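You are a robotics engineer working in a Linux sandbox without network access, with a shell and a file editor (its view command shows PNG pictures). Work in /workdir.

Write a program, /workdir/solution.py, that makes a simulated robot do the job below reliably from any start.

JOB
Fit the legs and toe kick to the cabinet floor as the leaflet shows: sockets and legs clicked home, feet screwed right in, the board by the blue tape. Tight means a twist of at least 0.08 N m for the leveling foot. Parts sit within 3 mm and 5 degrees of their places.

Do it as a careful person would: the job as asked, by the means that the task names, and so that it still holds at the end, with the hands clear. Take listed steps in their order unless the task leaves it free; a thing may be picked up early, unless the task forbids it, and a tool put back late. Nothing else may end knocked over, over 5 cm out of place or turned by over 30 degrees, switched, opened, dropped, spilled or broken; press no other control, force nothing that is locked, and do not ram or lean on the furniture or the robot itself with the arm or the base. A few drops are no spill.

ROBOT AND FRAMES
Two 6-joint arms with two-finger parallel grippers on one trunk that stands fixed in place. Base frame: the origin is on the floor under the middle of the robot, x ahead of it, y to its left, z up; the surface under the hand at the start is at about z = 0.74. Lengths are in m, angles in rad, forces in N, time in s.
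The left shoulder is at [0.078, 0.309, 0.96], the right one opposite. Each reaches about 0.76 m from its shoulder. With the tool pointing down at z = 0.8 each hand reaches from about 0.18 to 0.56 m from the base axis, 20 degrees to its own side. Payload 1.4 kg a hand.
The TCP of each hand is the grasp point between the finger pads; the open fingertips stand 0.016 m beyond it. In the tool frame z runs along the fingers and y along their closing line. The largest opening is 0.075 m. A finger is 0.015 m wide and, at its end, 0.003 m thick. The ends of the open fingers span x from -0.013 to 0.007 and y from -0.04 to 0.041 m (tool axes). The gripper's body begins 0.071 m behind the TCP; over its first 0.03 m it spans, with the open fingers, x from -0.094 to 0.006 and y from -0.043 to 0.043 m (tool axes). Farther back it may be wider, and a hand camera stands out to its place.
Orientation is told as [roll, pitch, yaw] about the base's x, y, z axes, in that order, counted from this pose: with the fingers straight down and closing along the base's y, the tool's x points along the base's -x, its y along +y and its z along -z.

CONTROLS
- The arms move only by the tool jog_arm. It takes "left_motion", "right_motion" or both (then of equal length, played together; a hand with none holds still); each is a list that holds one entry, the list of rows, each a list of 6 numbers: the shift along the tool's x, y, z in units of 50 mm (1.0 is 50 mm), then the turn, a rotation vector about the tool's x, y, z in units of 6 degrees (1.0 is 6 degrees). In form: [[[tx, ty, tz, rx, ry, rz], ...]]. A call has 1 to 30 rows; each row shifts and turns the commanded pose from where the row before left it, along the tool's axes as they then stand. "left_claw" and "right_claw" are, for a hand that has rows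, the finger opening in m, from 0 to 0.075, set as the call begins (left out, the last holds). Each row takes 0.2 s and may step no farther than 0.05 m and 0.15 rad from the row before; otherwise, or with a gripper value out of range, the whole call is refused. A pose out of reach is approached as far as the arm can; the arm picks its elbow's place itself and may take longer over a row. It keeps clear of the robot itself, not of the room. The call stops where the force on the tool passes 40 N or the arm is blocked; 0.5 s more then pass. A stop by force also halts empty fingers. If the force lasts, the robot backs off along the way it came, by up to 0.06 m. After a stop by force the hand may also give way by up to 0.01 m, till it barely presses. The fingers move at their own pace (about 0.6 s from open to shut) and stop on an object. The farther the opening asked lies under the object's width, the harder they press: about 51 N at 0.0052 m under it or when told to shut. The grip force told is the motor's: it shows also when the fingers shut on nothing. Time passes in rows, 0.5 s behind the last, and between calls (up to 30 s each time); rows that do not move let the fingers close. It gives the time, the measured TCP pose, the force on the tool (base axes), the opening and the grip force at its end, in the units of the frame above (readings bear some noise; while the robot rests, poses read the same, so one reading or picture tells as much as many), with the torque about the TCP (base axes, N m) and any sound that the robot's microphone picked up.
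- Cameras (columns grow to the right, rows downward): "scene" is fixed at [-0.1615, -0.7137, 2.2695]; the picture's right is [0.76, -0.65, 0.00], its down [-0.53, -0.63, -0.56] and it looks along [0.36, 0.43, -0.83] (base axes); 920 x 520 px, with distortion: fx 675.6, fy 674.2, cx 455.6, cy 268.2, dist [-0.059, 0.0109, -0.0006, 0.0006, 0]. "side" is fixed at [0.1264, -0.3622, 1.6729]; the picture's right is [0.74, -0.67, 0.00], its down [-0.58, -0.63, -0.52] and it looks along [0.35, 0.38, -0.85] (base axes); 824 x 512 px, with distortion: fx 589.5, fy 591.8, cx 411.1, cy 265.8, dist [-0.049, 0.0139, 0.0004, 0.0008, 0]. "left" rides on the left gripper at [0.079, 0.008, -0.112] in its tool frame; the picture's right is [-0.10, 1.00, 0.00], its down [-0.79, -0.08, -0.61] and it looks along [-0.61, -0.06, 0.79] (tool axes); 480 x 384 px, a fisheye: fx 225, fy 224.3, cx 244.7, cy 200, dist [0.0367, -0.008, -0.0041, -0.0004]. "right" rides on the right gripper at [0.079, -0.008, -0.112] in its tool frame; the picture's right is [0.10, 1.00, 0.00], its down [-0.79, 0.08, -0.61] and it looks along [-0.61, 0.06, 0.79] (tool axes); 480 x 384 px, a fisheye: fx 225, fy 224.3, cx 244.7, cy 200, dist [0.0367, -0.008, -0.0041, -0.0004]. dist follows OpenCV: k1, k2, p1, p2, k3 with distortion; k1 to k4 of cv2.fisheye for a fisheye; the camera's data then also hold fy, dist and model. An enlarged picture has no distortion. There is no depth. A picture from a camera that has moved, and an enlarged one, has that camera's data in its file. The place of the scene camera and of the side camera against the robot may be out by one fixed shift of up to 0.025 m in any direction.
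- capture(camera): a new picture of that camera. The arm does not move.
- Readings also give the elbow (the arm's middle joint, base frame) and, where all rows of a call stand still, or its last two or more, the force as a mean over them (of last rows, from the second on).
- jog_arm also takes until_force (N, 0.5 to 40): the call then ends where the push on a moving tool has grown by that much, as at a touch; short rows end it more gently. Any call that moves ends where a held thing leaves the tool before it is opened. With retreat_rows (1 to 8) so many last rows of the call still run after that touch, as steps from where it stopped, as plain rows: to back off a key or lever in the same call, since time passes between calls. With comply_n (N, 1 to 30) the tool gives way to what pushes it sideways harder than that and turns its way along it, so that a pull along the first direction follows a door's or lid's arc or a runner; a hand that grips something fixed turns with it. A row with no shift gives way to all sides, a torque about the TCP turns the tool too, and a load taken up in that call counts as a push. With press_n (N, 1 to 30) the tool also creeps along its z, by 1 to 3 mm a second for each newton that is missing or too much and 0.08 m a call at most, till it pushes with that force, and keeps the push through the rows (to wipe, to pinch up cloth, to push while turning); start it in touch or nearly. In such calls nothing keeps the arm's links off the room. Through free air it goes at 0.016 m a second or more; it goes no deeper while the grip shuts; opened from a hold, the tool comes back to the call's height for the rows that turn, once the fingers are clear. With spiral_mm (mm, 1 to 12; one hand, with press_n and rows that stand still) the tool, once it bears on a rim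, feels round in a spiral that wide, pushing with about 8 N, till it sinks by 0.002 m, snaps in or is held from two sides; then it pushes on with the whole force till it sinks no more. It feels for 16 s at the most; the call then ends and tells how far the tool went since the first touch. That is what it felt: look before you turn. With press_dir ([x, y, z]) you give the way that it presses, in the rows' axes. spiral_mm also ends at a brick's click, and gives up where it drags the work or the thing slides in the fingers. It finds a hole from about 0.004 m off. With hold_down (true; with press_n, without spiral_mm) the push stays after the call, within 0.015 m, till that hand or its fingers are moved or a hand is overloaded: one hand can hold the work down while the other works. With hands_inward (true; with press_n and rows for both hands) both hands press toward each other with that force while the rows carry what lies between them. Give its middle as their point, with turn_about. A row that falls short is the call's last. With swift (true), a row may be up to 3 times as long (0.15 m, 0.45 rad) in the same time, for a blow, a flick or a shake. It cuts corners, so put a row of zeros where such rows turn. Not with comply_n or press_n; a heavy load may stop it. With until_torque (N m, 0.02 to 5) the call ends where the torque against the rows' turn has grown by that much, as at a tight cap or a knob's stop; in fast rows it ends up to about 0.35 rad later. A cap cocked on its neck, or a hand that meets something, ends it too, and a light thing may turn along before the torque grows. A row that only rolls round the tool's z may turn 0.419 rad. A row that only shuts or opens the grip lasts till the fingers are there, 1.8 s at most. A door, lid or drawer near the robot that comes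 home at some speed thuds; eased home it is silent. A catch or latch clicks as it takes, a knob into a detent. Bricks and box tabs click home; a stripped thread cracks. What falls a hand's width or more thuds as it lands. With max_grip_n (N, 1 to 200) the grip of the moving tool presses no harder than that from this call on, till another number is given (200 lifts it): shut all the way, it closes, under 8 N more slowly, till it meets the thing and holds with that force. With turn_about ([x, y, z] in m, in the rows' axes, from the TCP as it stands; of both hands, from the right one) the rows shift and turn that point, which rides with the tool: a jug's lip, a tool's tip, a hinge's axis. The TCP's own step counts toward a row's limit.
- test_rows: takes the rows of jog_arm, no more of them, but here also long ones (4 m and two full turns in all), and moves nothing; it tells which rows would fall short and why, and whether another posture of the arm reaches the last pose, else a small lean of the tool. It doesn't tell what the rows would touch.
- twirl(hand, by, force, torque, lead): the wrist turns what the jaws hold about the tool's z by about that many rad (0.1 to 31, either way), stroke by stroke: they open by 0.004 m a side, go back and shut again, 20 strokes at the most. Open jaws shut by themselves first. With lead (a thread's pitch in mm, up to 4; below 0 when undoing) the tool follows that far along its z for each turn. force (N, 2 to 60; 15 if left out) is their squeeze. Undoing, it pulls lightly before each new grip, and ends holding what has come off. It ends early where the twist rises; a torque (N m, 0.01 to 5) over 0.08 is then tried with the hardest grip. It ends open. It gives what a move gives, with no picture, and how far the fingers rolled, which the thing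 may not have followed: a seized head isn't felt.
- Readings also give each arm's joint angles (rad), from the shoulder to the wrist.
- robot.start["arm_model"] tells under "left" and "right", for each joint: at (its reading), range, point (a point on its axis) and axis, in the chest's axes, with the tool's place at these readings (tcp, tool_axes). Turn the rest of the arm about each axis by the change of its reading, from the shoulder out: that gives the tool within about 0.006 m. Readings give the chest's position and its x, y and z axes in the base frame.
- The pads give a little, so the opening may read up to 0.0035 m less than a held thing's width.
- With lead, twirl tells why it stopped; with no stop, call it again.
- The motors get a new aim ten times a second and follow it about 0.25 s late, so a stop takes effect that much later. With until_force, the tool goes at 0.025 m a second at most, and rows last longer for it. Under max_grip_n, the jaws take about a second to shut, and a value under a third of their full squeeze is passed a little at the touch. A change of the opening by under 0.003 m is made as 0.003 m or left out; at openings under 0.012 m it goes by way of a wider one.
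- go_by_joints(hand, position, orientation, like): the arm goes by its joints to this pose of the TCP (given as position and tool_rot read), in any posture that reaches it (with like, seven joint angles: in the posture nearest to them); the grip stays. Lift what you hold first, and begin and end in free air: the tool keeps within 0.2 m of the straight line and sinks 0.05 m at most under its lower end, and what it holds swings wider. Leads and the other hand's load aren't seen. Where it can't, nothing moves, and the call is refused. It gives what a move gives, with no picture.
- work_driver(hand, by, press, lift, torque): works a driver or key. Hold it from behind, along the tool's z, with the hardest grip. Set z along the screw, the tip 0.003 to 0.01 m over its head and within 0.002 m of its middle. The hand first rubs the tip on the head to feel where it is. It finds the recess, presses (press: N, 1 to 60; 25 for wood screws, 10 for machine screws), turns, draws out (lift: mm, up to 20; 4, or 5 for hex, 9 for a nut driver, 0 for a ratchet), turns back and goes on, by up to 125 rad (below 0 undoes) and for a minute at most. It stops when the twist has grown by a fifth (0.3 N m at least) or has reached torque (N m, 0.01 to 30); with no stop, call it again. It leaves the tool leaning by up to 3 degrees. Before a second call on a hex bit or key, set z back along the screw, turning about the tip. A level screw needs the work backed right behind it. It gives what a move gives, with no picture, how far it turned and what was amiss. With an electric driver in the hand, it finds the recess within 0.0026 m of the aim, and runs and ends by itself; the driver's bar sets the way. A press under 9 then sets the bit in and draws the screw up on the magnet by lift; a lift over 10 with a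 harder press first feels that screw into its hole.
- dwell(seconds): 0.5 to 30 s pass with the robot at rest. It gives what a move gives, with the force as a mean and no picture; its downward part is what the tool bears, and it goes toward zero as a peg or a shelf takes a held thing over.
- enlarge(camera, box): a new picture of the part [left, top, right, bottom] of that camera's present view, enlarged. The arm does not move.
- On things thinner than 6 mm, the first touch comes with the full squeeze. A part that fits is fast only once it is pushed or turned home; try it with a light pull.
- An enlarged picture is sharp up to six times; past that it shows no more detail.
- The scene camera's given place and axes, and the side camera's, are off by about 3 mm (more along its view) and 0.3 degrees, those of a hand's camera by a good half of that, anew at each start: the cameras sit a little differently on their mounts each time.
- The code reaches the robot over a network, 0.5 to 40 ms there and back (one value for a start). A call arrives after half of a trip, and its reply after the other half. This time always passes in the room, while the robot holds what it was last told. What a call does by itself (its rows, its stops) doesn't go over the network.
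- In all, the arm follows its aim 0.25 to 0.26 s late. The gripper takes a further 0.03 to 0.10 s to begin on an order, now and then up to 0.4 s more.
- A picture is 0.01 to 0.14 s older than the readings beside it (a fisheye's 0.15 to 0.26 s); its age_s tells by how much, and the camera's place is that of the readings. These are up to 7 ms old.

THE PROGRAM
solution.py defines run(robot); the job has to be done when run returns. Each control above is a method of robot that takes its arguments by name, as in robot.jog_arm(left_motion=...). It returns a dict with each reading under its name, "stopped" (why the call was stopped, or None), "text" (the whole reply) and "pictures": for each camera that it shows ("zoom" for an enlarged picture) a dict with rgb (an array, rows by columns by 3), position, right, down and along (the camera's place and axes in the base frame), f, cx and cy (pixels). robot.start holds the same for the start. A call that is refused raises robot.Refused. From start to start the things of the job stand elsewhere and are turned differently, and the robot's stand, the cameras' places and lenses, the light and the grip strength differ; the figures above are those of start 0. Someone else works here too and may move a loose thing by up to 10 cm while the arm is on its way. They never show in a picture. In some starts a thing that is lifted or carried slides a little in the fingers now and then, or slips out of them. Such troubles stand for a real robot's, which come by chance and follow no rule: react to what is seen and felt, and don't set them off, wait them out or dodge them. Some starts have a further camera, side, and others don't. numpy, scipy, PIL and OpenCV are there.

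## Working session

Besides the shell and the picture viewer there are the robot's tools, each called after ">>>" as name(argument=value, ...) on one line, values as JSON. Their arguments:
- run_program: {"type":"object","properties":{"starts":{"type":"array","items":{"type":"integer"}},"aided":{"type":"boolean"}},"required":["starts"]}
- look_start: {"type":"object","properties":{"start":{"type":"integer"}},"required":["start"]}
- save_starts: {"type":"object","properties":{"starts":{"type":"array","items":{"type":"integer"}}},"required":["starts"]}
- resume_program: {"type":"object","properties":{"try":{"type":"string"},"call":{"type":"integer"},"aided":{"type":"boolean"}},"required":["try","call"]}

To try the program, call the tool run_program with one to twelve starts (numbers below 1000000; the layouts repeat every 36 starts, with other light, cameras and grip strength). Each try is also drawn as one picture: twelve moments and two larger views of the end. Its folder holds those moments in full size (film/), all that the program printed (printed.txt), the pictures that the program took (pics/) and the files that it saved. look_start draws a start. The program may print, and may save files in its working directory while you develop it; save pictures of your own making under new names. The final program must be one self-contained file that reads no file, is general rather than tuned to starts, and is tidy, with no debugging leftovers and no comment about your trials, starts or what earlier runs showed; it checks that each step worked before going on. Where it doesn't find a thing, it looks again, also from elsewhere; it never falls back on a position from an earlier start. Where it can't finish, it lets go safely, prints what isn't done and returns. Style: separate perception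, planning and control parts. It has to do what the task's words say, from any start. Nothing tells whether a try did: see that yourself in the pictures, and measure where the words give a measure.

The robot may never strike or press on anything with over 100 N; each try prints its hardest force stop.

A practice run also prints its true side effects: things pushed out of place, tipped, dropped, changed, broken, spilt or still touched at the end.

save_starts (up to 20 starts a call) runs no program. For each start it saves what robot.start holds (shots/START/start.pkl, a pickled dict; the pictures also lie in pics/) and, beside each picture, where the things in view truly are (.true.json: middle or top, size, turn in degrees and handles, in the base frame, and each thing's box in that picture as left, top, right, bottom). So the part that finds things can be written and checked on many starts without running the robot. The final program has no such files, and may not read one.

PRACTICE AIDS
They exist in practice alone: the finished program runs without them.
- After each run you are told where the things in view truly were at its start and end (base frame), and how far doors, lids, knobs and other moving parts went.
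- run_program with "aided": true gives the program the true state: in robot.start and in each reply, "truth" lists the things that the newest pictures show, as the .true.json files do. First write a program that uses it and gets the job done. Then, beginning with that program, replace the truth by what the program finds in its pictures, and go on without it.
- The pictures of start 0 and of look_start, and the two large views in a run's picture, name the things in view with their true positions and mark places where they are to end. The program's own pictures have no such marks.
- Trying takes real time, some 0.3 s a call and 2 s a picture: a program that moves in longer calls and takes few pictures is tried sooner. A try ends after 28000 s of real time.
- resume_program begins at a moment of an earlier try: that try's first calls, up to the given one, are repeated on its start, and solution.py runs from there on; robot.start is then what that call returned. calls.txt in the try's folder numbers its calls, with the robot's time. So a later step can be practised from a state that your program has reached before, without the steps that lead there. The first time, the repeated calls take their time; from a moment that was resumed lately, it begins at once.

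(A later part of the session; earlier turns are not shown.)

```bash
cd /workdir && sed -n '/def follow_panel/,/def regrip_board/p' src/f_fit.py; cat w0.py; python w0.py 063_start183 "[128,129,130,131,132,133,135,136,137,138,139,140]" 4 380
```

```text
    def follow_panel(self, arm, board):
        """From above the board shows poorly, so a hand finds its way to it by the panel."""
        local = inverse(self.world.panel.pose) @ board.pose
        self.scout.match_panel(arm, arm.view())
        board.pose = self.world.panel.pose @ local

    def draw_board(self, board, squeeze):
        """Lift the board out of its stand by both ends, and stand it on the table nearer to the panel."""
        (pincher, pinch), (presser, touch) = self.planner.end_holds(board)
        back = -np.sign(pinch[0, 3])  # along the board, toward the end that is pressed on
        self.close_in(presser, board, shift(back * 9 * MM) @ touch, 0.0, lambda again: self.follow_panel(presser, board))
        self.close_in(pincher, board, pinch, BOARD_OPENING, lambda again: self.follow_panel(pincher, board), alone=False)
        pincher.grip(30)
        back, draw = back * board.pose[:3, 0], self.planner.board_shift(board)
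        presser.steer(shift(*-9 * MM * back) @ presser.pose, step=3 * MM)
        clamp, rise, half = Clamp({presser: -back, pincher: back}), 28 * MM * UP, BOARD_WEIGHT / 2
        try:
            for offset, lift in ((np.zeros(3), 0), (rise / 2, half), (rise, half), (rise + draw, half)):
                clamp.go(offset, squeeze, lift)
                if pincher.width < 9 * MM or clamp.closure > 35 * MM:
                    raise Setback("the fingers slid off the board's ends")
            board.pose = shift(*draw) @ board.pose
        finally:
            clamp.go(np.r_[clamp.offset[:2], -2 * MM], squeeze, -0.5)
            clamp.go(clamp.offset, 0, max_grip_n=5)
            pincher.play([], claw=BOARD_OPENING, rest=4)
            presser.steer(shift(*12 * MM * back) @ presser.pose, step=4 * MM)
            for arm in (presser, pincher):
                self.rise_from(arm, board)

    def take_board(self, move, pinch):
        """Pinch the board lightly, so that it swings into line with the fingers, and only then grip it hard and lift it.

        Returns False if its stand keeps it from swinging, or wedges it.
        """
        arm, board = move.arm, move.thing
        self.close_in(arm, board, pinch, BOARD_OPENING, lambda again: self.follow_panel(arm, board))
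        arm.grip(25)
        if arm.width < move.width + 1.5 * MM:
            arm.relax()
            arm.grip()
            arm.relax()
        height = arm.pose[2, 3]
        if arm.width < move.width + 0.4 * MM:
            arm.steer(self.planner.way_up(arm, 36 * MM), step=3 * MM, until_force=22)
        if arm.pose[2, 3] < height + 22 * MM:
            arm.relax()
            arm.play([], claw=BOARD_OPENING, rest=4)
            self.rise_from(arm, board)
            return False
        self.world.loose.remove(board)
        arm.load = Load(board, inverse(move.grasp), move.width)
        self.check_hold(arm)
        if abs(move.grasp[0, 3]) > 20 * MM:  # off its middle, the board may have tipped in the fingers
            self.scout.gauge_held_board(arm, anew=True)
        return True

    def insert_board(self, arm):
        """Slide the board down into both channels; it arrives with its foot swung away from the legs."""
        arrival = self.planner.board_lean(arm) @ shift(0, 9 * MM, 0) @ turn("x", 7 * DEG)
        self.carry(arm, self.world.home(BOARD, None) @ arrival, DEPTH[BOARD] + 25 * MM)
        self.scout.gauge_held_board(arm, anew=True)
        lean, nudge = self.planner.board_lean(arm), Nudge(arm)
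        plunge, bottom = self.slide_in(arm, lambda: self.scout.gauge_held_board(arm) @ lean)
        if not plunge:
            raise Setback("the board would not go into the clips")
        plunge.press(8)
        if plunge.depth < bottom - 4 * MM:
            self.press_home(plunge, 14, lambda: plunge.depth > bottom - 4 * MM)
        arm.relax()
        self.leave_board(nudge)

    def stand_board(self, nudge, along):
        """Stand the board on the floors of its channels, against their inner walls and so far along from their middle."""
        arm = nudge.arm
        arm.steer(shift(0, 0, 3 * MM) @ arm.pose, step=2 * MM)
        home = self.scout.gauge_held_board(arm)
        _, aside, height = apply(inverse(home) @ arm.load.thing.pose, TIPS[BOARD]).T
        if np.abs(aside).max() > 6 * MM or height.max() > 10 * MM:
            raise Setback("the board is not in its channels")
        inward, home = -home[:3, 1], home @ shift(along, 0, 0) @ turn("x", -1 * DEG)
        nudge.to(home @ shift(0, 0, 2.5 * MM))
        for height in (2.0, 0.0):
            nudge.to(home @ shift(0, -1.2 * MM, height * MM), 1.0 * inward)

    def square_clips(self, touches):
        """Stroke the clips' rings down onto their flanges while pushing them out against their sockets, and ease off.

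        A clip has play on its socket, and lies tipped over under the board until its ring has been drawn out so.
        """
        for (arm, hole), touch in touches.items():
            over = self.world.home(CLIP, hole) @ shift(0, -15 * MM, 12 * MM) @ touch
            self.scout.go(arm, arm.linkage.read_joints(over), 0.0, alone=len(touches) == 1)
            for back in (8 * MM, 5 * MM):
                self.scout.sight_panel(arm, arm.view())
                arm.steer(self.world.home(CLIP, hole) @ shift(0, -back, 0) @ touch, 5 * MM, DIP)
        outward = self.world.panel.pose[:3, 1]
        clamp = Clamp({arm: outward for arm, _ in touches})
        for ahead, depth, push, weight in RING_STROKE:
            clamp.go((ahead * outward - depth * UP) * MM, push, -weight)
        for arm, _ in touches:
            arm.steer(self.planner.above(arm, shift(*-8 * MM * outward) @ arm.pose, 20 * MM), step=6 * MM)

    def regrip_board(self, arm, load):
from u2 import *
import os
SHAPES={s.name:s for s in (FITTED_CLIP,CLIP_RING,CLIP_CHANNEL,PANEL,SOCKET,LEG,FOOT,CLIP,BOARD,LEAFLET,RACK,ROBOT_BEAM,HAND,LINK)}
def rundir(r): return sorted(glob.glob('/workdir/runs/%s*'%r),key=len)[0]
def pics(r): return sorted([f for f in glob.glob(rundir(r)+'/pics/*.png') if not os.path.basename(f).startswith('000_')],key=lambda f:int(os.path.basename(f).split('_')[0]))
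def views(r): return pickle.load(open(rundir(r)+'/views.pkl','rb'))
def remake(r,d):
    L=Linkage(d['side']);L.errors=d['errors'];v=View(loadpic(pics(r)[d['pic']-1]),L,d['mount'],d['width'])
    if 'cam' in d: v.pose=d['cam']
    return v,SHAPES[d['shape']],[Thing(SHAPES[n],p) for n,p in d['others']]
def show(r,ks,n=3,name='a',size=400):
    V=views(r);ims=[]
    for k in ks:
        ds=[d for d in V if d['pic']==k]
        if ds:
            X=[(remake(r,d),d) for d in ds];v=X[0][0][0];im=draw(v,[(x[1],d['pose'],x[2]) for x,d in X],size/v.size[1])
        else: im=cv2.imread(pics(r)[k-1]);im=cv2.resize(im,None,fx=size/im.shape[0],fy=size/im.shape[0],interpolation=cv2.INTER_AREA)
        cv2.putText(im,str(k),(5,20),0,.7,(0,0,255),2);ims.append(im)
    sheet(ims,n,name)
if __name__=='__main__':
    import sys;show(sys.argv[1],eval(sys.argv[2]),*map(eval,sys.argv[3:4]),size=int(sys.argv[4]) if len(sys.argv)>4 else 400)
```

View /workdir/v/a.png

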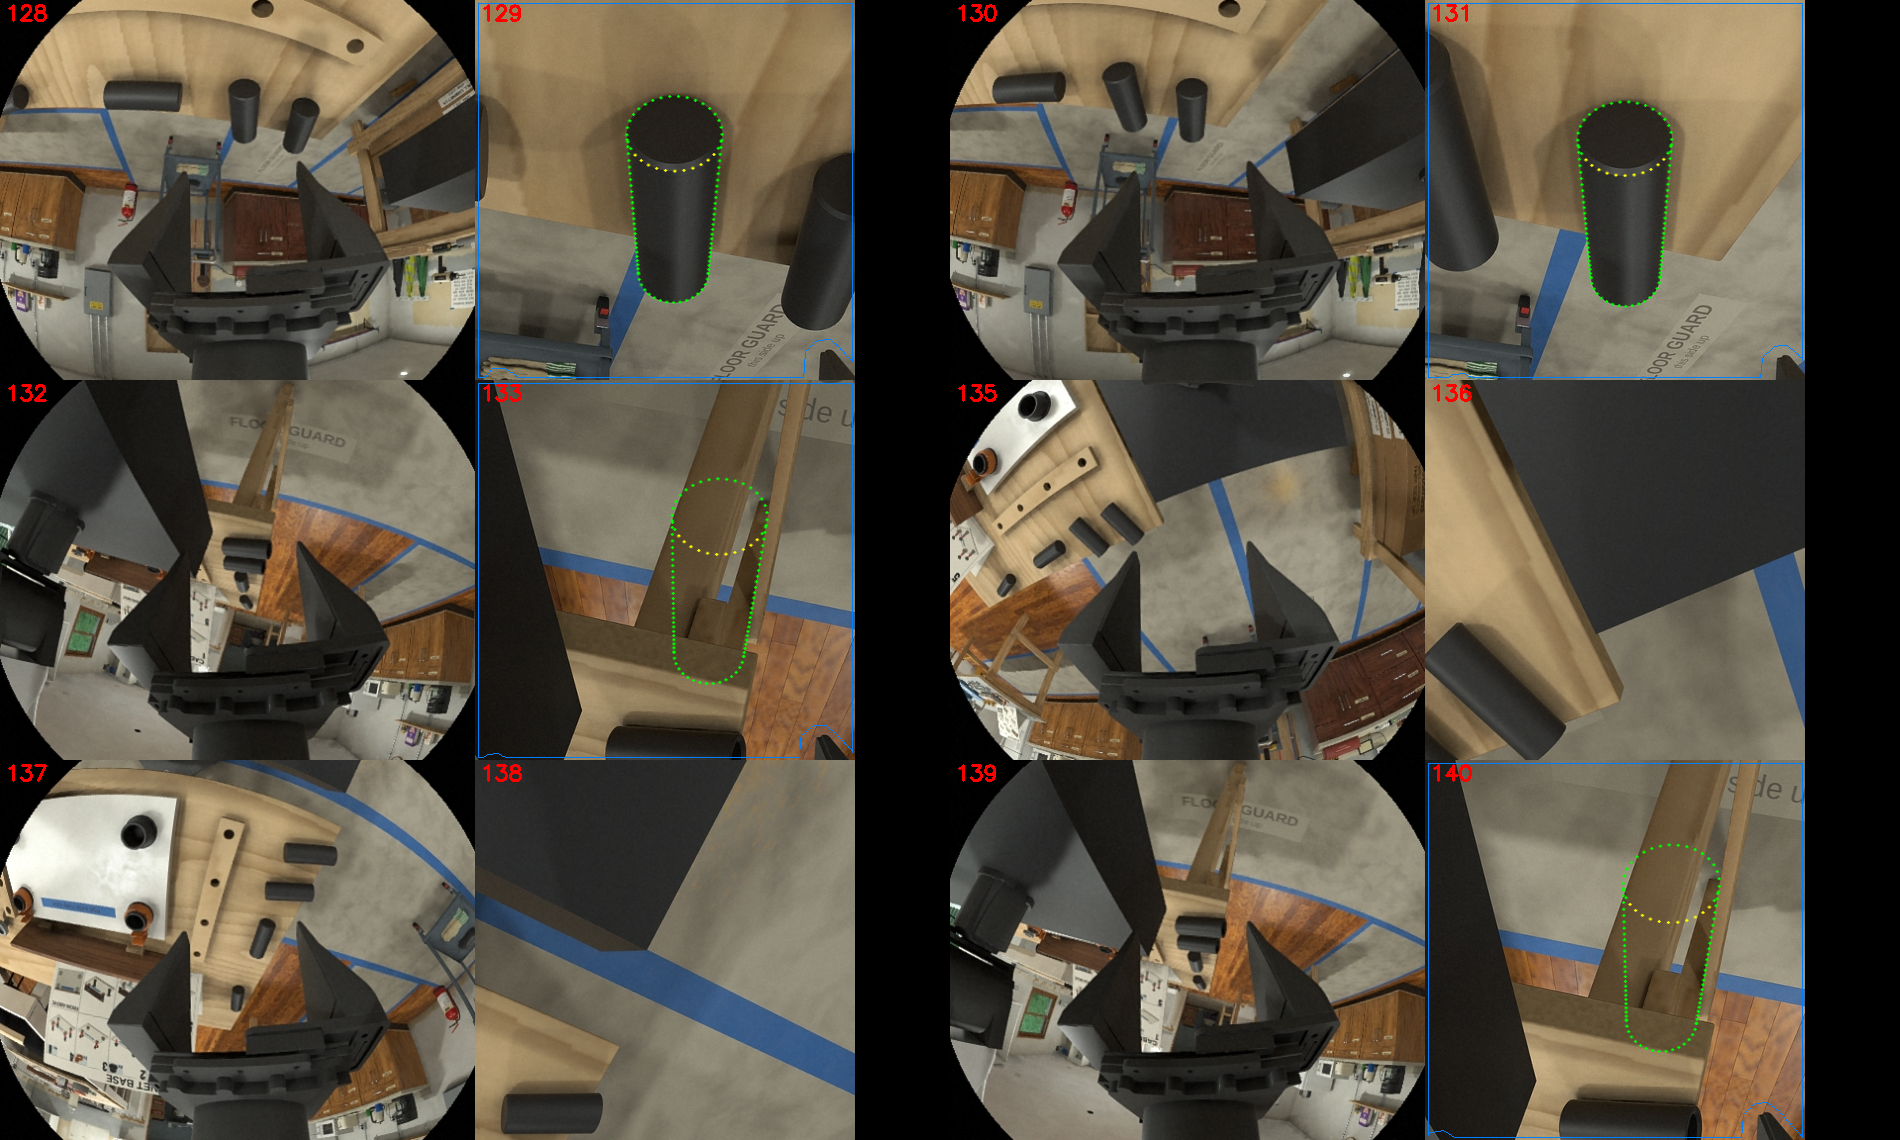

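```bash
cd /workdir && cat src/b_see.py
```

```text
# ======================================================================================
# Perception
# ======================================================================================


def picture_pose(picture):
    """The pose of a picture's camera, as the robot reads it."""
    pose = shift(*picture["position"])
    pose[:3, :3] = Rotation.from_matrix(np.c_[picture["right"], picture["down"], picture["along"]]).as_matrix()
    return pose


class View:
    """A picture from a hand camera; mount is the camera's pose in the tool frame."""

    def __init__(self, picture, linkage, mount, opening):
        self.linkage, self.mount = linkage, mount
        self.joints = linkage.backward(picture_pose(picture) @ inverse(mount))
        self.rgb = np.asarray(picture["rgb"], np.float32)
        self.log = np.log(self.rgb + 10)
        self.focal = np.array([picture["f"], picture.get("fy") or picture["f"]])
        self.centre = np.array([picture["cx"], picture["cy"]])
        self.fisheye = picture["dist"] if picture.get("model") == "fisheye" else None
        self.size = np.array(self.rgb.shape[1::-1])
        self.update_pose()
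        self.open = self._open_pixels(opening)

    def update_pose(self):
        self.pose = self.linkage.camera_pose(self.joints, self.mount)

    @property
    def eye(self):
        return place_of(self.pose)

    def _bent(self, angle):
        return angle * np.polyval([*self.fisheye[::-1], 1.0], angle ** 2)

    def pixels_of(self, local):
        if self.fisheye is None:
            return self.centre + self.focal * local[..., :2] / np.maximum(local[..., 2:], 1e-3)
        off_axis = np.hypot(local[..., 0], local[..., 1]) + 1e-12
        angle = np.minimum(np.arctan2(off_axis, local[..., 2]), 1.5)
        return self.centre + self.focal * local[..., :2] * (self._bent(angle) / off_axis)[..., None]

    def project(self, points):
        return self.pixels_of((points - self.eye) @ self.pose[:3, :3])

    def on_plane(self, pixels, height):
        """Where the rays of these pixels meet a level plane."""
        flat = (np.asarray(pixels, float) - self.centre) / self.focal
        if self.fisheye is not None:
            angles = np.linspace(0, 1.5, 150)
            flat = unit(flat) * np.tan(np.interp(np.linalg.norm(flat, axis=-1, keepdims=True), self._bent(angles), angles))
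        rays = np.concatenate([flat, np.ones_like(flat[..., :1])], -1) @ self.pose[:3, :3].T
        return self.eye + rays * (height - self.eye[2]) / np.minimum(rays[..., 2:], -1e-3)

    def scale(self, point):
        """Pixels per metre at a point."""
        return self.focal[0] / np.linalg.norm(point - self.eye)

    def fill(self, mask, pixels, value):
        hull = cv2.convexHull(np.clip(pixels, -4000, 4000).round().astype(np.int32))
        cv2.fillConvexPoly(mask, hull, value)

    def _open_pixels(self, opening):
        """Mask of the pixels that show neither the robot's hand nor the rim of the lens."""
        mask = np.zeros(self.rgb.shape[:2], np.uint8)
        mask[3:-3, 3:-3] = 1
        if self.fisheye is not None:
            mask &= cv2.circle(np.zeros_like(mask), tuple(int(c) for c in self.centre), int(1.1 * self.focal[0]), 1, -1)
        bodies = [HAND_BODY.corners()]
        for side, outline in itertools.product((-1, 1), (FINGER[:4], FINGER[2:6], FINGER[4:])):
            x, z, thickness = outline.T
            bodies.append(np.vstack([np.c_[x, side * (opening / 2 + out), z] for out in (0 * x, thickness)]))
        for corners in bodies:
            padded = (corners[:, None] + 2.5 * MM * np.vstack([np.eye(3), -np.eye(3)])).reshape(-1, 3)
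            spans = (corners[:, None] + corners[None]).reshape(-1, 3) / 2
            self.fill(mask, self.pixels_of(apply(inverse(self.mount), np.vstack([padded, spans]))), 0)
        return mask.astype(np.float32)

    def meets(self, points, thing, margin):
        """The multiple of the way to each point at which the sight meets a thing, swollen by the margin."""
        rays, entries = points - self.eye, np.full(len(points), np.inf)
        near = np.linalg.norm(np.cross(unit(rays), thing.middle - self.eye), axis=1) < thing.shape.radius + 2 * margin
        if near.any():
            entries[near] = thing.shape.entry(apply(inverse(thing.pose), self.eye), rays[near] @ thing.pose[:3, :3], -margin)
        return entries

    def shows(self, points, others=(), tints=np.zeros((1, 3))):
        """Which points are in the picture, not hidden by the hand or the others, and not seen against like tints."""
        seen = sample(self.open, self.project(points)) > 0.5
        for thing in others:
            alike = (unit(tints) @ unit(thing.shape.tints).T).max(1).min() > 0.85
            seen &= self.meets(points, thing, 1 * MM) > (9.0 if alike else 0.985)
        return seen


def sample(image, pixels):
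    """Image values at an array of pixel places; zero outside the image."""
    if pixels.size == 0:
        return np.zeros(pixels.shape[:-1] + image.shape[2:])
    grid = pixels.reshape(-1, pixels.shape[-2] if pixels.ndim > 1 else 1, 2).astype(np.float32)
    return cv2.remap(image, grid, None, cv2.INTER_LINEAR).reshape(pixels.shape[:-1] + image.shape[2:])


class Outline:
    """The edges of a shape that a view should show, and how they move in it when the shape moves."""

    def __init__(self, view, shape, pose, others=()):
        eye = apply(inverse(pose), view.eye)
        edges = np.vstack([shape.edges] + [self._flanks(solid, eye, shape.spacing) for solid in shape.solids if solid.round])
        rays = edges[:, :3] - eye
        if shape.flat:
            side = edges[:, 2] * (np.cross(edges[:, 3:], UP) * rays).sum(1) * view.focal[0] / (rays ** 2).sum(1)
            seen = (edges[:, 2] == 0) | (side > 3)  # a lower edge shows where the side over it is some pixels wide
        else:
            seen = shape.entry(eye, rays, 0.3 * MM) > 1
        seen &= np.linalg.norm(np.cross(edges[:, 3:], unit(rays)), axis=1) > 0.2
        self.expected = np.count_nonzero(seen)
        seen &= view.shows(apply(pose, edges[:, :3]), others, shape.tints)
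        edges, rays = edges[seen], rays[seen]
        across = np.cross(edges[:, 3:], UP) if shape.flat else unit(np.cross(edges[:, 3:], rays))
        if shape.flat:
            self.border = np.ones(len(edges), bool)
        else:
            ahead, behind = (np.isfinite(shape.entry(eye, rays + side * 1.2 * MM * across)) for side in (1, -1))
            self.border = ahead != behind
            across[ahead & ~behind] *= -1
        self.view, self.shape = view, shape
        self.points, self.tangents, self.across = edges[:, :3], edges[:, 3:], across
        self.move_to(pose)

    @staticmethod
    def _flanks(solid, eye, spacing):
        """The two lines along which the sight grazes a cylinder."""
        radius, (bottom, top) = solid.half[0] / MM, (solid.middle[2] + np.array([-1, 1]) * solid.half[2]) / MM
        spread = np.arccos(min(1.0, solid.half[0] / (np.hypot(*eye[:2]) + 1e-9)))
        feet = [radius * np.array([np.cos(a), np.sin(a)]) for a in np.arctan2(eye[1], eye[0]) + np.array([-spread, spread])]
        return np.vstack([line((*foot, bottom), (*foot, top), spacing) for foot in feet])[:None if spread > 0.2 else 0]

    def move_to(self, pose):
        """Project the edges anew; flow tells how their pixels follow a twist about the shape's middle."""
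        points, rotation = apply(pose, self.points), pose[:3, :3]
        self.pixels = self.view.project(points)
        slope = np.stack([self.view.project(points + 1e-5 * axis) - self.pixels for axis in np.eye(3)], -1) / 1e-5
        tangents = unit(np.einsum("nij,nj->ni", slope, self.tangents @ rotation.T))
        self.normals = tangents[:, ::-1] * [1, -1]
        self.normals *= np.sign(np.einsum("ni,nij,nj->n", self.normals, slope, self.across @ rotation.T))[:, None]
        levers = points - apply(pose, self.shape.middle)
        self.flow = np.concatenate([slope, np.cross(levers[:, None], slope)], -1)
        self.normal_flow = np.einsum("ni,nij->nj", self.normals, self.flow)
        self.scale = self.view.scale(apply(pose, self.shape.middle))

    @cached_property
    def tinted(self):
        return self.view.log @ self.shape.tints.T

    def contrasts(self, twists):
        """The mean contrast along the border after each twist, taken over a width that suits their spread."""
        used, view = np.flatnonzero(self.border), self.view
        used = used[::1 + len(used) // 160]
        reaches = np.maximum(np.array([1.3, self.shape.spacing * (4.8 if self.shape.flat else 1.6)]) * MM * self.scale, [1.5, 2.0])
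        reach = np.clip(0.7 * np.sqrt(np.mean((twists @ self.normal_flow[used].T) ** 2)), *reaches)
        image = np.atleast_3d(cv2.blur(self.tinted, (2 * int(0.7 * reach) + 1,) * 2))
        pixels = self.pixels[used] + (twists @ self.flow[used].reshape(-1, 6).T).reshape(len(twists), -1, 2)
        inner, outer = pixels - reach * self.normals[used], pixels + reach * self.normals[used]
        contrast = np.tanh(1.3 * (sample(image, inner) - sample(image, outer)).max(-1))
        return (contrast * sample(view.open, inner) * sample(view.open, outer)).mean(1)


def outlines_in(looks, shape, pose):
    """A shape's outline in each view that shows enough of it. Looks are views, each with the things that may hide it there."""
    outlines = (Outline(view, shape, pose, others) for view, others in looks.items())
    return [outline for outline in outlines if np.count_nonzero(outline.border) >= 10]


@dataclass
class Sighting:
    pose: np.ndarray
    covariance: np.ndarray
    match: float  # share of the edges in view, or of the border alone, that the picture bears out
    detail: float  # that share of all those edges
    in_view: float  # share of the edges that nothing hides

    def good(self, match=0.55, in_view=0.25):
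        return self.match >= match and self.in_view >= in_view


def doubt(millimetres, degrees, frame=np.eye(4)):
    """Covariance of a twist from its standard deviations along and about a frame's axes."""
    axes = np.kron(np.eye(2), frame[:3, :3])
    sizes = np.r_[np.broadcast_to(millimetres, 3) * MM, np.broadcast_to(degrees, 3) * DEG]
    return axes @ np.diag(sizes ** 2) @ axes.T


def search(looks, shape, pose, covariance, rounds=7, count=500):
    """Coarse pose: draw poses round the guess and close in on those whose border has the most contrast."""
    outlines, random = outlines_in(looks, shape, pose), np.random.default_rng(0)
    information, spread, total, best = inverse(covariance), 2.0 * covariance, np.zeros(6), 0.0
    for _ in range(rounds if outlines else 0):
        twists = random.standard_normal((count, 6)) @ np.linalg.cholesky(spread).T
        twists[0] = 0
        scores = np.mean([outline.contrasts(twists) for outline in outlines], 0)
        order = np.argsort(0.004 * np.einsum("ni,ij,nj->n", twists + total, information, twists + total) - scores)
        elite = twists[order[:count // 16]]
        step, best = elite[:len(elite) // 3].mean(0), scores[order[0]]
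        spread = 1.3 * (elite - step).T @ (elite - step) / len(elite) + 0.04 * spread
        pose, total = moved(pose, step, apply(pose, shape.middle)), total + step
        for outline in outlines:
            outline.move_to(pose)
    return pose, float(best)


def find_edges(outline, reach):
    """Offset along each normal to the best edge within reach, and how clear that edge is."""
    steps = np.arange(-reach - 3, reach + 3.01, 0.5)
    colours = sample(outline.view.rgb, outline.pixels[:, None] + steps[:, None] * outline.normals[:, None]) + 10
    light = colours ** 1.6
    slope = np.linalg.norm(gaussian_filter1d(light, 1.6, axis=1, order=1), axis=2)
    change = gaussian_filter1d(np.log(colours), 1.6, axis=1, order=1) * 5
    contrast = np.where(outline.border[:, None], outline.shape.contrast(-change), 1.2 * np.linalg.norm(change, axis=2))
    peaks = np.zeros(slope.shape, bool)
    peaks[:, 1:-1] = (slope[:, 1:-1] >= slope[:, :-2]) & (slope[:, 1:-1] > slope[:, 2:])
    merit = peaks * (np.abs(steps) <= reach) * np.clip(contrast, 0, 0.8) * (1 - 0.5 * (steps / reach) ** 2)
    rows, best = np.arange(len(merit)), np.clip(merit.argmax(1), 1, len(steps) - 2)
    before, at, after = (slope[rows, best + k] for k in (-1, 0, 1))
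    offsets = steps[best] + 0.25 * np.clip((before - after) / np.minimum(before - 2 * at + after, -1e-6), -1, 1)
    return offsets, np.clip((merit[rows, best] - 0.08) / 0.2, 0, 1)


def refine(looks, shape, pose, guess, covariance):
    """Exact pose: fit the shape's edges to those of the pictures, starting near them."""
    information, centred = inverse(covariance), shift(*shape.middle)

    def edges(outline, width):
        """For each point: its offset from the picture's edge and its flow, both in grains; its clearness, its weight and its kind."""
        grain = max(0.6, shape.grain * outline.scale)
        offsets, clear = find_edges(outline, round(2 * width * grain) + 1)
        trust = clear * np.where(outline.border, 1, 0.6) / (1 + clear.sum() / (40 if shape.flat else 12))  # neighbouring points err alike
        return offsets / grain, outline.normal_flow / grain, clear, trust, outline.points[:, 2] == 0 if shape.flat else outline.border

    for width in (4.0, 2.5, 1.6, 1.0, 1.0):
        outlines = outlines_in(looks, shape, pose)
        if not outlines:
            return Sighting(guess, covariance, 0.0, 0.0, 0.0)
        offsets, flow, clear, trust, plain = map(np.concatenate, zip(*(edges(outline, width) for outline in outlines)))
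        strayed, twist = twist_between(guess @ centred, pose @ centred), np.zeros(6)
        for _ in range(4):
            weights = trust / (1 + ((offsets - flow @ twist) / width) ** 2) ** 2
            normal = flow.T @ (flow * weights[:, None]) + information
            twist = np.linalg.solve(normal, flow.T @ (weights * offsets) - information @ strayed)
        pose = moved(pose, twist, apply(pose, shape.middle))
    hits, expected = (np.abs(offsets - flow @ twist) < 1.6) & (clear > 0.4), sum(outline.expected for outline in outlines)
    return Sighting(pose, inverse(normal), max(hits[plain].sum() / max(plain.sum(), 1), hits.mean()), hits.mean(), len(hits) / expected)


def locate(looks, shape, guess, covariance):
    """Where a thing is that should be near the guess."""
    starts = [search(looks, shape, guess, covariance)[0], guess]
    sightings = [refine(looks, shape, starts[0], guess, covariance)]
    if sightings[0].detail < 0.97 if shape.flat else sightings[0].match < 0.85:
        starts[0] = search(looks, shape, guess, 2 * covariance, rounds=9, count=1200)[0]
        sightings += [refine(looks, shape, start, guess, covariance) for start in starts]
    return max(sightings, key=lambda sighting: (sighting.match + sighting.detail) * min(sighting.in_view, 0.5) ** 0.3)


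def locate_board(looks, guess, covariance):
    """Like locate; but since some of the board's long edges fit in many places, a middling fit is tried anew from round about."""
    best, random = locate(looks, BOARD, guess, covariance), np.random.default_rng(0)
    for twist in random.multivariate_normal(np.zeros(6), 2 * covariance, 6):
        if best.match < 0.85:
            start = search(looks, BOARD, moved(guess, twist, apply(guess, BOARD.middle)), covariance, rounds=9)[0]
            other = refine(looks, BOARD, start, guess, covariance)
            best = other if other.match > best.match + 0.05 else best
    return best


def carried(lever):
    """The matrix that takes a twist about one point to the same twist about a point that lies the lever away."""
    matrix = np.eye(6)
    matrix[:3, 3:] = np.cross(np.eye(3), lever).T
    return matrix


def pivot_doubt(lever, millimetres, degrees, frame=np.eye(4)):
    """Covariance of a thing's twist when it may shift, and turn about a pivot from which it lies the lever away."""
    return carried(lever) @ doubt(millimetres, degrees, frame) @ carried(lever).T


def camera_doubt(view, point, millimetres, degrees):
    """Covariance of a thing's seeming twist about a point, when the camera's own pose is in doubt."""
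    return pivot_doubt(point - view.eye, millimetres, degrees)


def from_above(view, image, xs, ys, height):
    """The image laid out on a level grid, and the mask of the cells that the view shows."""
    pixels = view.project(np.stack(np.broadcast_arrays(xs[None], ys[:, None], height), -1))
    return sample(image, pixels), sample(view.open, pixels)


def guess_panel(view, count=4):
    """The likeliest poses of a bright oblong with a blue strip on it."""
    cell = 6 * MM
    xs, ys = np.arange(-0.05, 0.95, cell), np.arange(-0.6, 0.8, cell)
    log, shown = from_above(view, view.log, xs, ys, PANEL_Z)
    bright, blue = log[..., 2], log[..., 2] - log[..., 0]
    bright = np.tanh(3 * (bright - np.percentile(bright[shown > 0], 95) + 0.4)) * shown
    blue = np.tanh(3 * np.maximum(blue - np.median(blue[bright > 0.5]) - 0.2, 0)) * shown
    grid = np.stack(np.meshgrid(*[np.arange(-48, 49) * cell] * 2, [0.0]), -1)[:, :, 0]
    found = []
    for yaw in np.arange(0, 360, 4) * DEG:
        x, y, _ = np.moveaxis(apply(turn("z", -yaw), grid), -1, 0) / MM
        outside = np.maximum(np.abs(x) - 205, np.abs(y) - 135)
        strip = (np.abs(x) < 100) & (np.abs(y - 86) < 16)
        inner, outer = (outside < 0) & (outside > -36), (outside > 0) & (outside < 36)
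        score = (cv2.filter2D(bright.astype(np.float32), -1, (inner / inner.sum() - outer / outer.sum()).astype(np.float32))
                 + cv2.filter2D(blue.astype(np.float32), -1, (strip / strip.sum()).astype(np.float32)))
        row, column = np.unravel_index(score.argmax(), score.shape)
        found.append((score.max(), shift(xs[column], ys[row], PANEL_Z) @ turn("z", yaw)))
    return [pose for _, pose in sorted(found, key=lambda item: -item[0])[:3 * count:3]]


def blobs(view, shape, middle, span, known):
    """Places within span of the middle where something of a shape's colour stands out, the clearest first."""
    cell, height = 4 * MM, TABLE_Z + 22 * MM
    xs, ys = (np.arange(centre - span, centre + span, cell) for centre in middle[:2])
    cells = np.stack(np.broadcast_arrays(xs[None], ys[:, None], height), -1).reshape(-1, 3)
    tinted, weight = from_above(view, view.log @ shape.tints.mean(0), xs, ys, height)
    for thing in known:
        weight *= np.isinf(view.meets(cells, thing, 4 * MM)).reshape(weight.shape)

    def mean(size):
        return cv2.GaussianBlur(tinted * weight, (0, 0), size / cell) / (cv2.GaussianBlur(weight, (0, 0), size / cell) + 0.05)

    response = (mean(13 * MM) - mean(45 * MM)) * cv2.GaussianBlur(weight, (0, 0), 8 * MM / cell)
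    rows, columns = np.nonzero((response > 0.2) & (response == cv2.dilate(response, np.ones((9, 9)))))
    order = np.argsort(-response[rows, columns])
    return [np.array([xs[column], ys[row], height]) for row, column in zip(rows[order], columns[order])]


def identify(view, shapes, spot, support, others, least=0.62):
    """Which of the shapes rests near the spot, and how; None if none of them matches that well."""
    found, aim_doubt = [], camera_doubt(view, spot, 3, 0.6)
    for shape, rest in [(shape, rest) for shape in shapes for rest in shape.rests]:
        tilt = lean_of(rest)
        count = 1 if shape.round and abs(np.sin(tilt)) < 0.1 else 8
        guesses = [shape.resting(spot, support, rest, k * (1 if shape is LEG else 2) * np.pi / count) for k in range(count)]
        doubts = [aim_doubt + doubt((spread, spread, 1), (1.5, 1.5, 18)) for spread in ((12, 4) if count == 1 else (12,))]
        trials = [(*search({view: others}, shape, guess, unsure, count=300 + 600 // count), guess)
                  for guess, unsure in itertools.product(guesses, doubts)]
        for pose, score, guess in sorted(trials, key=lambda trial: -trial[1])[:2]:
            if score > 0.3:
                guess = moved(guess, twist_between(guess, pose) * [1, 1, 0, 0, 0, 1])
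                sighting = refine({view: others}, shape, pose, guess, aim_doubt + doubt((6, 6, 1), (2, 2, 10)))
                likely = 0.15 * (tilt == 0 and shape.round) - 0.1 * (tilt > 3)
                if sighting.match > 0.5 and has_colour(view, shape, sighting.pose, others):
                    found.append((sighting.match + 0.5 * sighting.detail + likely, sighting, shape))
    _, sighting, shape = max(found, key=lambda item: item[0], default=(0, None, None))
    return Thing(shape, sighting.pose, shape is not LEG) if found and sighting.good(max(least, 1.42 - sighting.in_view), 0.55) else None


def identify_askew(view, shapes, spot, support, others):
    """The like for a part that leans on something, in any attitude at all."""
    found, aim_doubt = [], camera_doubt(view, spot, 3, 0.6)
    for shape in shapes:
        guesses = [shape.resting(spot, support, turn("y", tilt * DEG) @ turn("z", spin * DEG), yaw * DEG)
                   for tilt in range(15, 180, 30) for yaw in np.linspace(0, 360, 3 + int(9 * np.sin(tilt * DEG)), endpoint=False)
                   for spin in range(0, 360, 360 if shape.round else 45)]
        trials = [search({view: others}, shape, guess, aim_doubt + doubt((10, 10, 3), 12), count=250) for guess in guesses]
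        for pose, _ in sorted(trials, key=lambda trial: -trial[1])[:12]:
            sighting = locate({view: others}, shape, pose, doubt(4, 8))
            if sighting.good(0.75, 0.6) and has_colour(view, shape, sighting.pose, others):
                found.append((sighting.match + sighting.detail, Thing(shape, sighting.pose, shape is not LEG)))
    return max(found, key=lambda item: item[0], default=(0, None))[1]


def has_colour(view, shape, pose, others):
    """Whether the inside of a shape's outline has that shape's colour, nearly all the way round."""
    outline = Outline(view, shape, pose, others)
    if np.count_nonzero(outline.border) < 10:
        return False
    pixels, across = outline.pixels[outline.border], outline.normals[outline.border] * 2 * MM * view.scale(place_of(pose))
    change = sample(view.log, pixels - across) - sample(view.log, pixels + across)
    least, usual = np.percentile(shape.contrast(change), [25, 50])
    brighter, on_wood = np.median(change.mean(1)), np.median(change[:, 2] - change[:, 0]) > 0.15
    if shape is FOOT:
        return least > (0.45 if on_wood else 0.25) and usual < 3 and (-0.3 if on_wood else -0.75) < brighter < 0.6
    return least > 0.28 and usual > 0.45 and (shape is CLIP or brighter < -0.22)


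def tell_ends(view, leg, others):
    """Settle which way round a leg is, if the view shows whether one of its ends is open."""
    upper = apply(inverse(leg.pose), view.eye)[2] > 40 * MM
    end = (leg.pose if upper else leg.pose @ LEG_FLIPPED) @ shift(0, 0, 80 * MM)
    bore = apply(end, np.vstack([circle(radius, 0, 12)[:, :3] for radius in (3, 6, 8.5)]))
    rim = apply(end, circle(13.3, 0, 24)[:, :3])
    if unit(view.eye - place_of(end)) @ end[:3, 2] > 0.25 and view.shows(np.vstack([bore, rim]), others).mean() > 0.9:
        grey = view.log.mean(2)
        depth = np.median(sample(grey, view.project(rim))) - np.percentile(sample(grey, view.project(bore)), 30)
        if depth > 0.3 or abs(depth) < 0.12:
            leg.pose = leg.pose if upper == (depth > 0.3) else leg.pose @ LEG_FLIPPED
            leg.ends_known = True


def find_channel(view, home, others):
    """The pose of a fitted clip that may be turned any way from its home; None if its channel is hidden."""
    look, trials = {view: [*others, Thing(CLIP_RING, home)]}, []

    def unsure(pose):
        return pivot_doubt(pose[:3, :3] @ CLIP_CHANNEL.middle, 1.0, (0.3, 0.3, 8))

    for guess in home @ turn("z", np.arange(0, 360, 20) * DEG):
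        pose, score = search(look, CLIP_CHANNEL, guess, unsure(guess), rounds=5, count=160)
        trials.append(((score - 0.3) * np.count_nonzero(Outline(view, CLIP_CHANNEL, pose, look[view]).border), pose))
    likely = [home] + [pose for _, pose in sorted(trials, key=lambda trial: -trial[0])[:3]]
    best = max((refine(look, CLIP_CHANNEL, pose, pose, unsure(pose)) for pose in likely),
               key=lambda sighting: (sighting.match + sighting.detail) * min(sighting.in_view, 0.5) ** 0.3)
    if not best.good(0.45, 0.3):
        return None
    guess = home @ turn("z", yaw_of(inverse(home) @ best.pose))
    whole = locate({view: others}, FITTED_CLIP, guess, pivot_doubt(guess[:3, :3] @ CLIP.middle, (1.2, 1.2, 0.6), (0.3, 0.3, 4)))
    return whole.pose if whole.good(0.5, 0.05) else guess


def calibrate(panel_pose, looks):
    """Fit the arms' errors and the panel's pose to (view, sighting of the panel) pairs; returns that pose."""
    linkages = list(dict.fromkeys(view.linkage for view, _ in looks))
    seen = []
    for view, sighting in looks:
        lever = carried(place_of(sighting.pose) - place_of(view.linkage.true_pose(view.joints)))
        play = lever @ view.linkage.jacobian(view.joints) * 0.15 * DEG
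        weight = inverse(np.linalg.cholesky(sighting.covariance + play @ play.T + doubt(0.5, 0.05)))
        seen.append((view, inverse(view.pose) @ sighting.pose, weight))

    def panel_at(values):
        return shift(values[0], values[1], 0) @ level(panel_pose, PANEL_Z) @ turn("z", values[2])

    def misses(values):
        for linkage, errors in zip(linkages, values[3:].reshape(len(linkages), -1)):
            linkage.errors = errors * Linkage.ERROR_SIZE
        usual = [place_of(linkage.true_pose(Linkage.USUAL) - linkage.forward(Linkage.USUAL)) / (5 * MM) for linkage in linkages]
        return np.concatenate([values[3:]] + usual + [
            weight @ twist_between(panel_at(values), view.linkage.camera_pose(view.joints, view.mount) @ local)
            for view, local, weight in seen])

    start = np.concatenate([np.zeros(3)] + [linkage.errors / Linkage.ERROR_SIZE for linkage in linkages])
    best = least_squares(misses, start, loss="cauchy", f_scale=3.0, x_scale="jac", max_nfev=25).x
    misses(best)
    for (view, sighting), (_, local, _) in zip(looks, seen):
        view.update_pose()
        sighting.pose = view.pose @ local
    return panel_at(best)


def find_strips(panel, sockets, feet):
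    """The poses of the two strips beside the panel: one along the line that most sockets stand on, the other under some feet."""
    spots = [apply(inverse(panel.pose), thing.middle)[:2] for thing in sockets if lean_of(thing.pose) < 0.1]
    most, strips = 0, []
    for first, second in itertools.permutations([spot for spot in spots if abs(spot[0]) < 0.3], 2):
        along = unit(second - first)
        votes = sum(abs((spot - first) @ [along[1], -along[0]]) < 4 * MM for spot in spots)
        if along[1] > np.cos(9 * DEG) and votes > most:
            middle = first + along * (25 * MM - first[1])
            strip = level(panel.pose @ shift(*middle) @ turn("z", -np.arcsin(along[0])), TABLE_Z)
            spans = [span for foot in feet if abs((span := apply(inverse(strip), foot.middle)[0]) - STRIP_SPAN) < 9 * MM]
            most, strips = votes, [strip, strip @ shift(np.mean([STRIP_SPAN, *spans, *spans]))]
    return strips
```

```bash
cd /workdir && for s in 187 191 195 198 197 207 209 181 190 204; do echo "== $s"; grep -n "Setback\|CHECKPOINT board\|CHECKPOINT end" runs/063_start$s/log.txt | sed -E 's/^[0-9]+: *//; s/PRINT Setback: //' | awk '{$2="";printf "%s; ", $0}' | cut -c1-900; echo; done
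```

```text
== 187
1162  the hand has strayed from the foot.; 1339  CHECKPOINT board; 1513  the board leans in its clips.; 1521  CHECKPOINT board; 1656  the board leans in its clips.; 1664  CHECKPOINT board; 1796  the board leans in its clips.; 1804  CHECKPOINT board; 1939  the board leans in its clips.; 1947  CHECKPOINT board; 2081  the board leans in its clips.; 2089  CHECKPOINT board; 2223  the board leans in its clips.; 2231  CHECKPOINT board; 2364  the board leans in its clips.; 2372  CHECKPOINT board; 2507  the board leans in its clips.; 2514  CHECKPOINT end; 

== 191
569  the hand has strayed from the foot.; 1191  CHECKPOINT board; 1260  the right arm fell short of its goal.; 1271  CHECKPOINT board; 1295  the right arm fell short of its goal.; 1306  CHECKPOINT board; 1415  the board leans in its clips.; 1422  CHECKPOINT board; 1509  the right arm fell short of its goal.; 1521  CHECKPOINT board; 1632  the board leans in its clips.; 1639  CHECKPOINT board; 1693  the right arm fell short of its goal.; 1704  CHECKPOINT board; 1816  the board leans in its clips.; 1823  CHECKPOINT board; 1932  the board leans in its clips.; 1938  CHECKPOINT end; 

== 195
357  a leg is not where it was.; 373  a leg is not where it was.; 389  a leg is not where it was.; 406  a leg is not where it was.; 1006  the hand has strayed from the foot.; 1198  CHECKPOINT board; 1318  the right arm fell short of its goal.; 1329  CHECKPOINT board; 1440  the board leans in its clips.; 1447  CHECKPOINT board; 1555  the board leans in its clips.; 1562  CHECKPOINT board; 1631  the board is not in its channels.; 1638  CHECKPOINT board; 1791  the board leans in its clips.; 1798  CHECKPOINT board; 1909  the board leans in its clips.; 1916  CHECKPOINT board; 2027  the board leans in its clips.; 2034  CHECKPOINT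 board; 2143  the board leans in its clips.; 2149  CHECKPOINT end; 

== 198
497  the cabinet floor is not where it was.; 505  a leg is not where it was.; 1263  CHECKPOINT board; 1396  the right arm fell short of its goal.; 1406  CHECKPOINT board; 1515  the board leans in its clips.; 1522  CHECKPOINT board; 1631  the board leans in its clips.; 1638  CHECKPOINT board; 1746  the board leans in its clips.; 1753  CHECKPOINT board; 1862  the board leans in its clips.; 1869  CHECKPOINT board; 1987  the board leans in its clips.; 1994  CHECKPOINT board; 2102  the board leans in its clips.; 2109  CHECKPOINT board; 2218  the board leans in its clips.; 2224  CHECKPOINT end; 

== 197
318  the leg did not go right home.; 329  a leg is not where it was.; 434  a leg is not where it was.; 515  a leg is not where it was.; 708  the leg in the hand can't be made out.; 1239  the foot did not go right home.; 1247  a foot is not where it was.; 1422  the foot did not come up with the hand.; 1442  a foot is not where it was.; 1461  a foot is not where it was.; 1480  a foot is not where it was.; 1505  the foot did not come up with the hand.; 1592  a foot is not where it was.; 1617  a foot is not where it was.; 1644  a foot is not where it was.; 1649  CHECKPOINT end; 

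== 207
826  the foot did not go right home.; 837  a foot is not where it was.; 1234  a foot is not where it was.; 1267  a foot is not where it was.; 1299  a foot is not where it was.; 1314  a foot is not where it was.; 1329  a foot is not where it was.; 1344  a foot is not where it was.; 1359  a foot is not where it was.; 1375  a foot is not where it was.; 1381  CHECKPOINT end; 

== 209
520  the hand has strayed from the foot.; 627  something is in the fingers' way to the foot.; 960  the left arm fell short of its goal.; 968  the left arm fell short of its goal.; 976  the left arm fell short of its goal.; 987  something is in the fingers' way to the foot.; 996  something is in the fingers' way to the foot.; 1005  something is in the fingers' way to the foot.; 1015  something is in the fingers' way to the foot.; 1095  the foot did not go right home.; 1100  CHECKPOINT end; 

== 181
345  the left arm did not get through (stopped in row 20 (left hand): the held thing left the tool; the commanded pose is now the measured one).; 672  a foot is not where it was.; 1038  the hand has strayed from the foot.; 1227  the hand has strayed from the foot.; 1262  CHECKPOINT board; 1371  CHECKPOINT end; 

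== 190
246  a clip lies otherwise than it seemed.; 658  the hand has strayed from the foot.; 978  the hand has strayed from the foot.; 1317  CHECKPOINT board; 1502  CHECKPOINT end; 

== 204
656  the hand has strayed from the foot.; 1052  the hand has strayed from the foot.; 1253  the hand has strayed from the foot.; 1285  CHECKPOINT board; 1446  CHECKPOINT end; 
```

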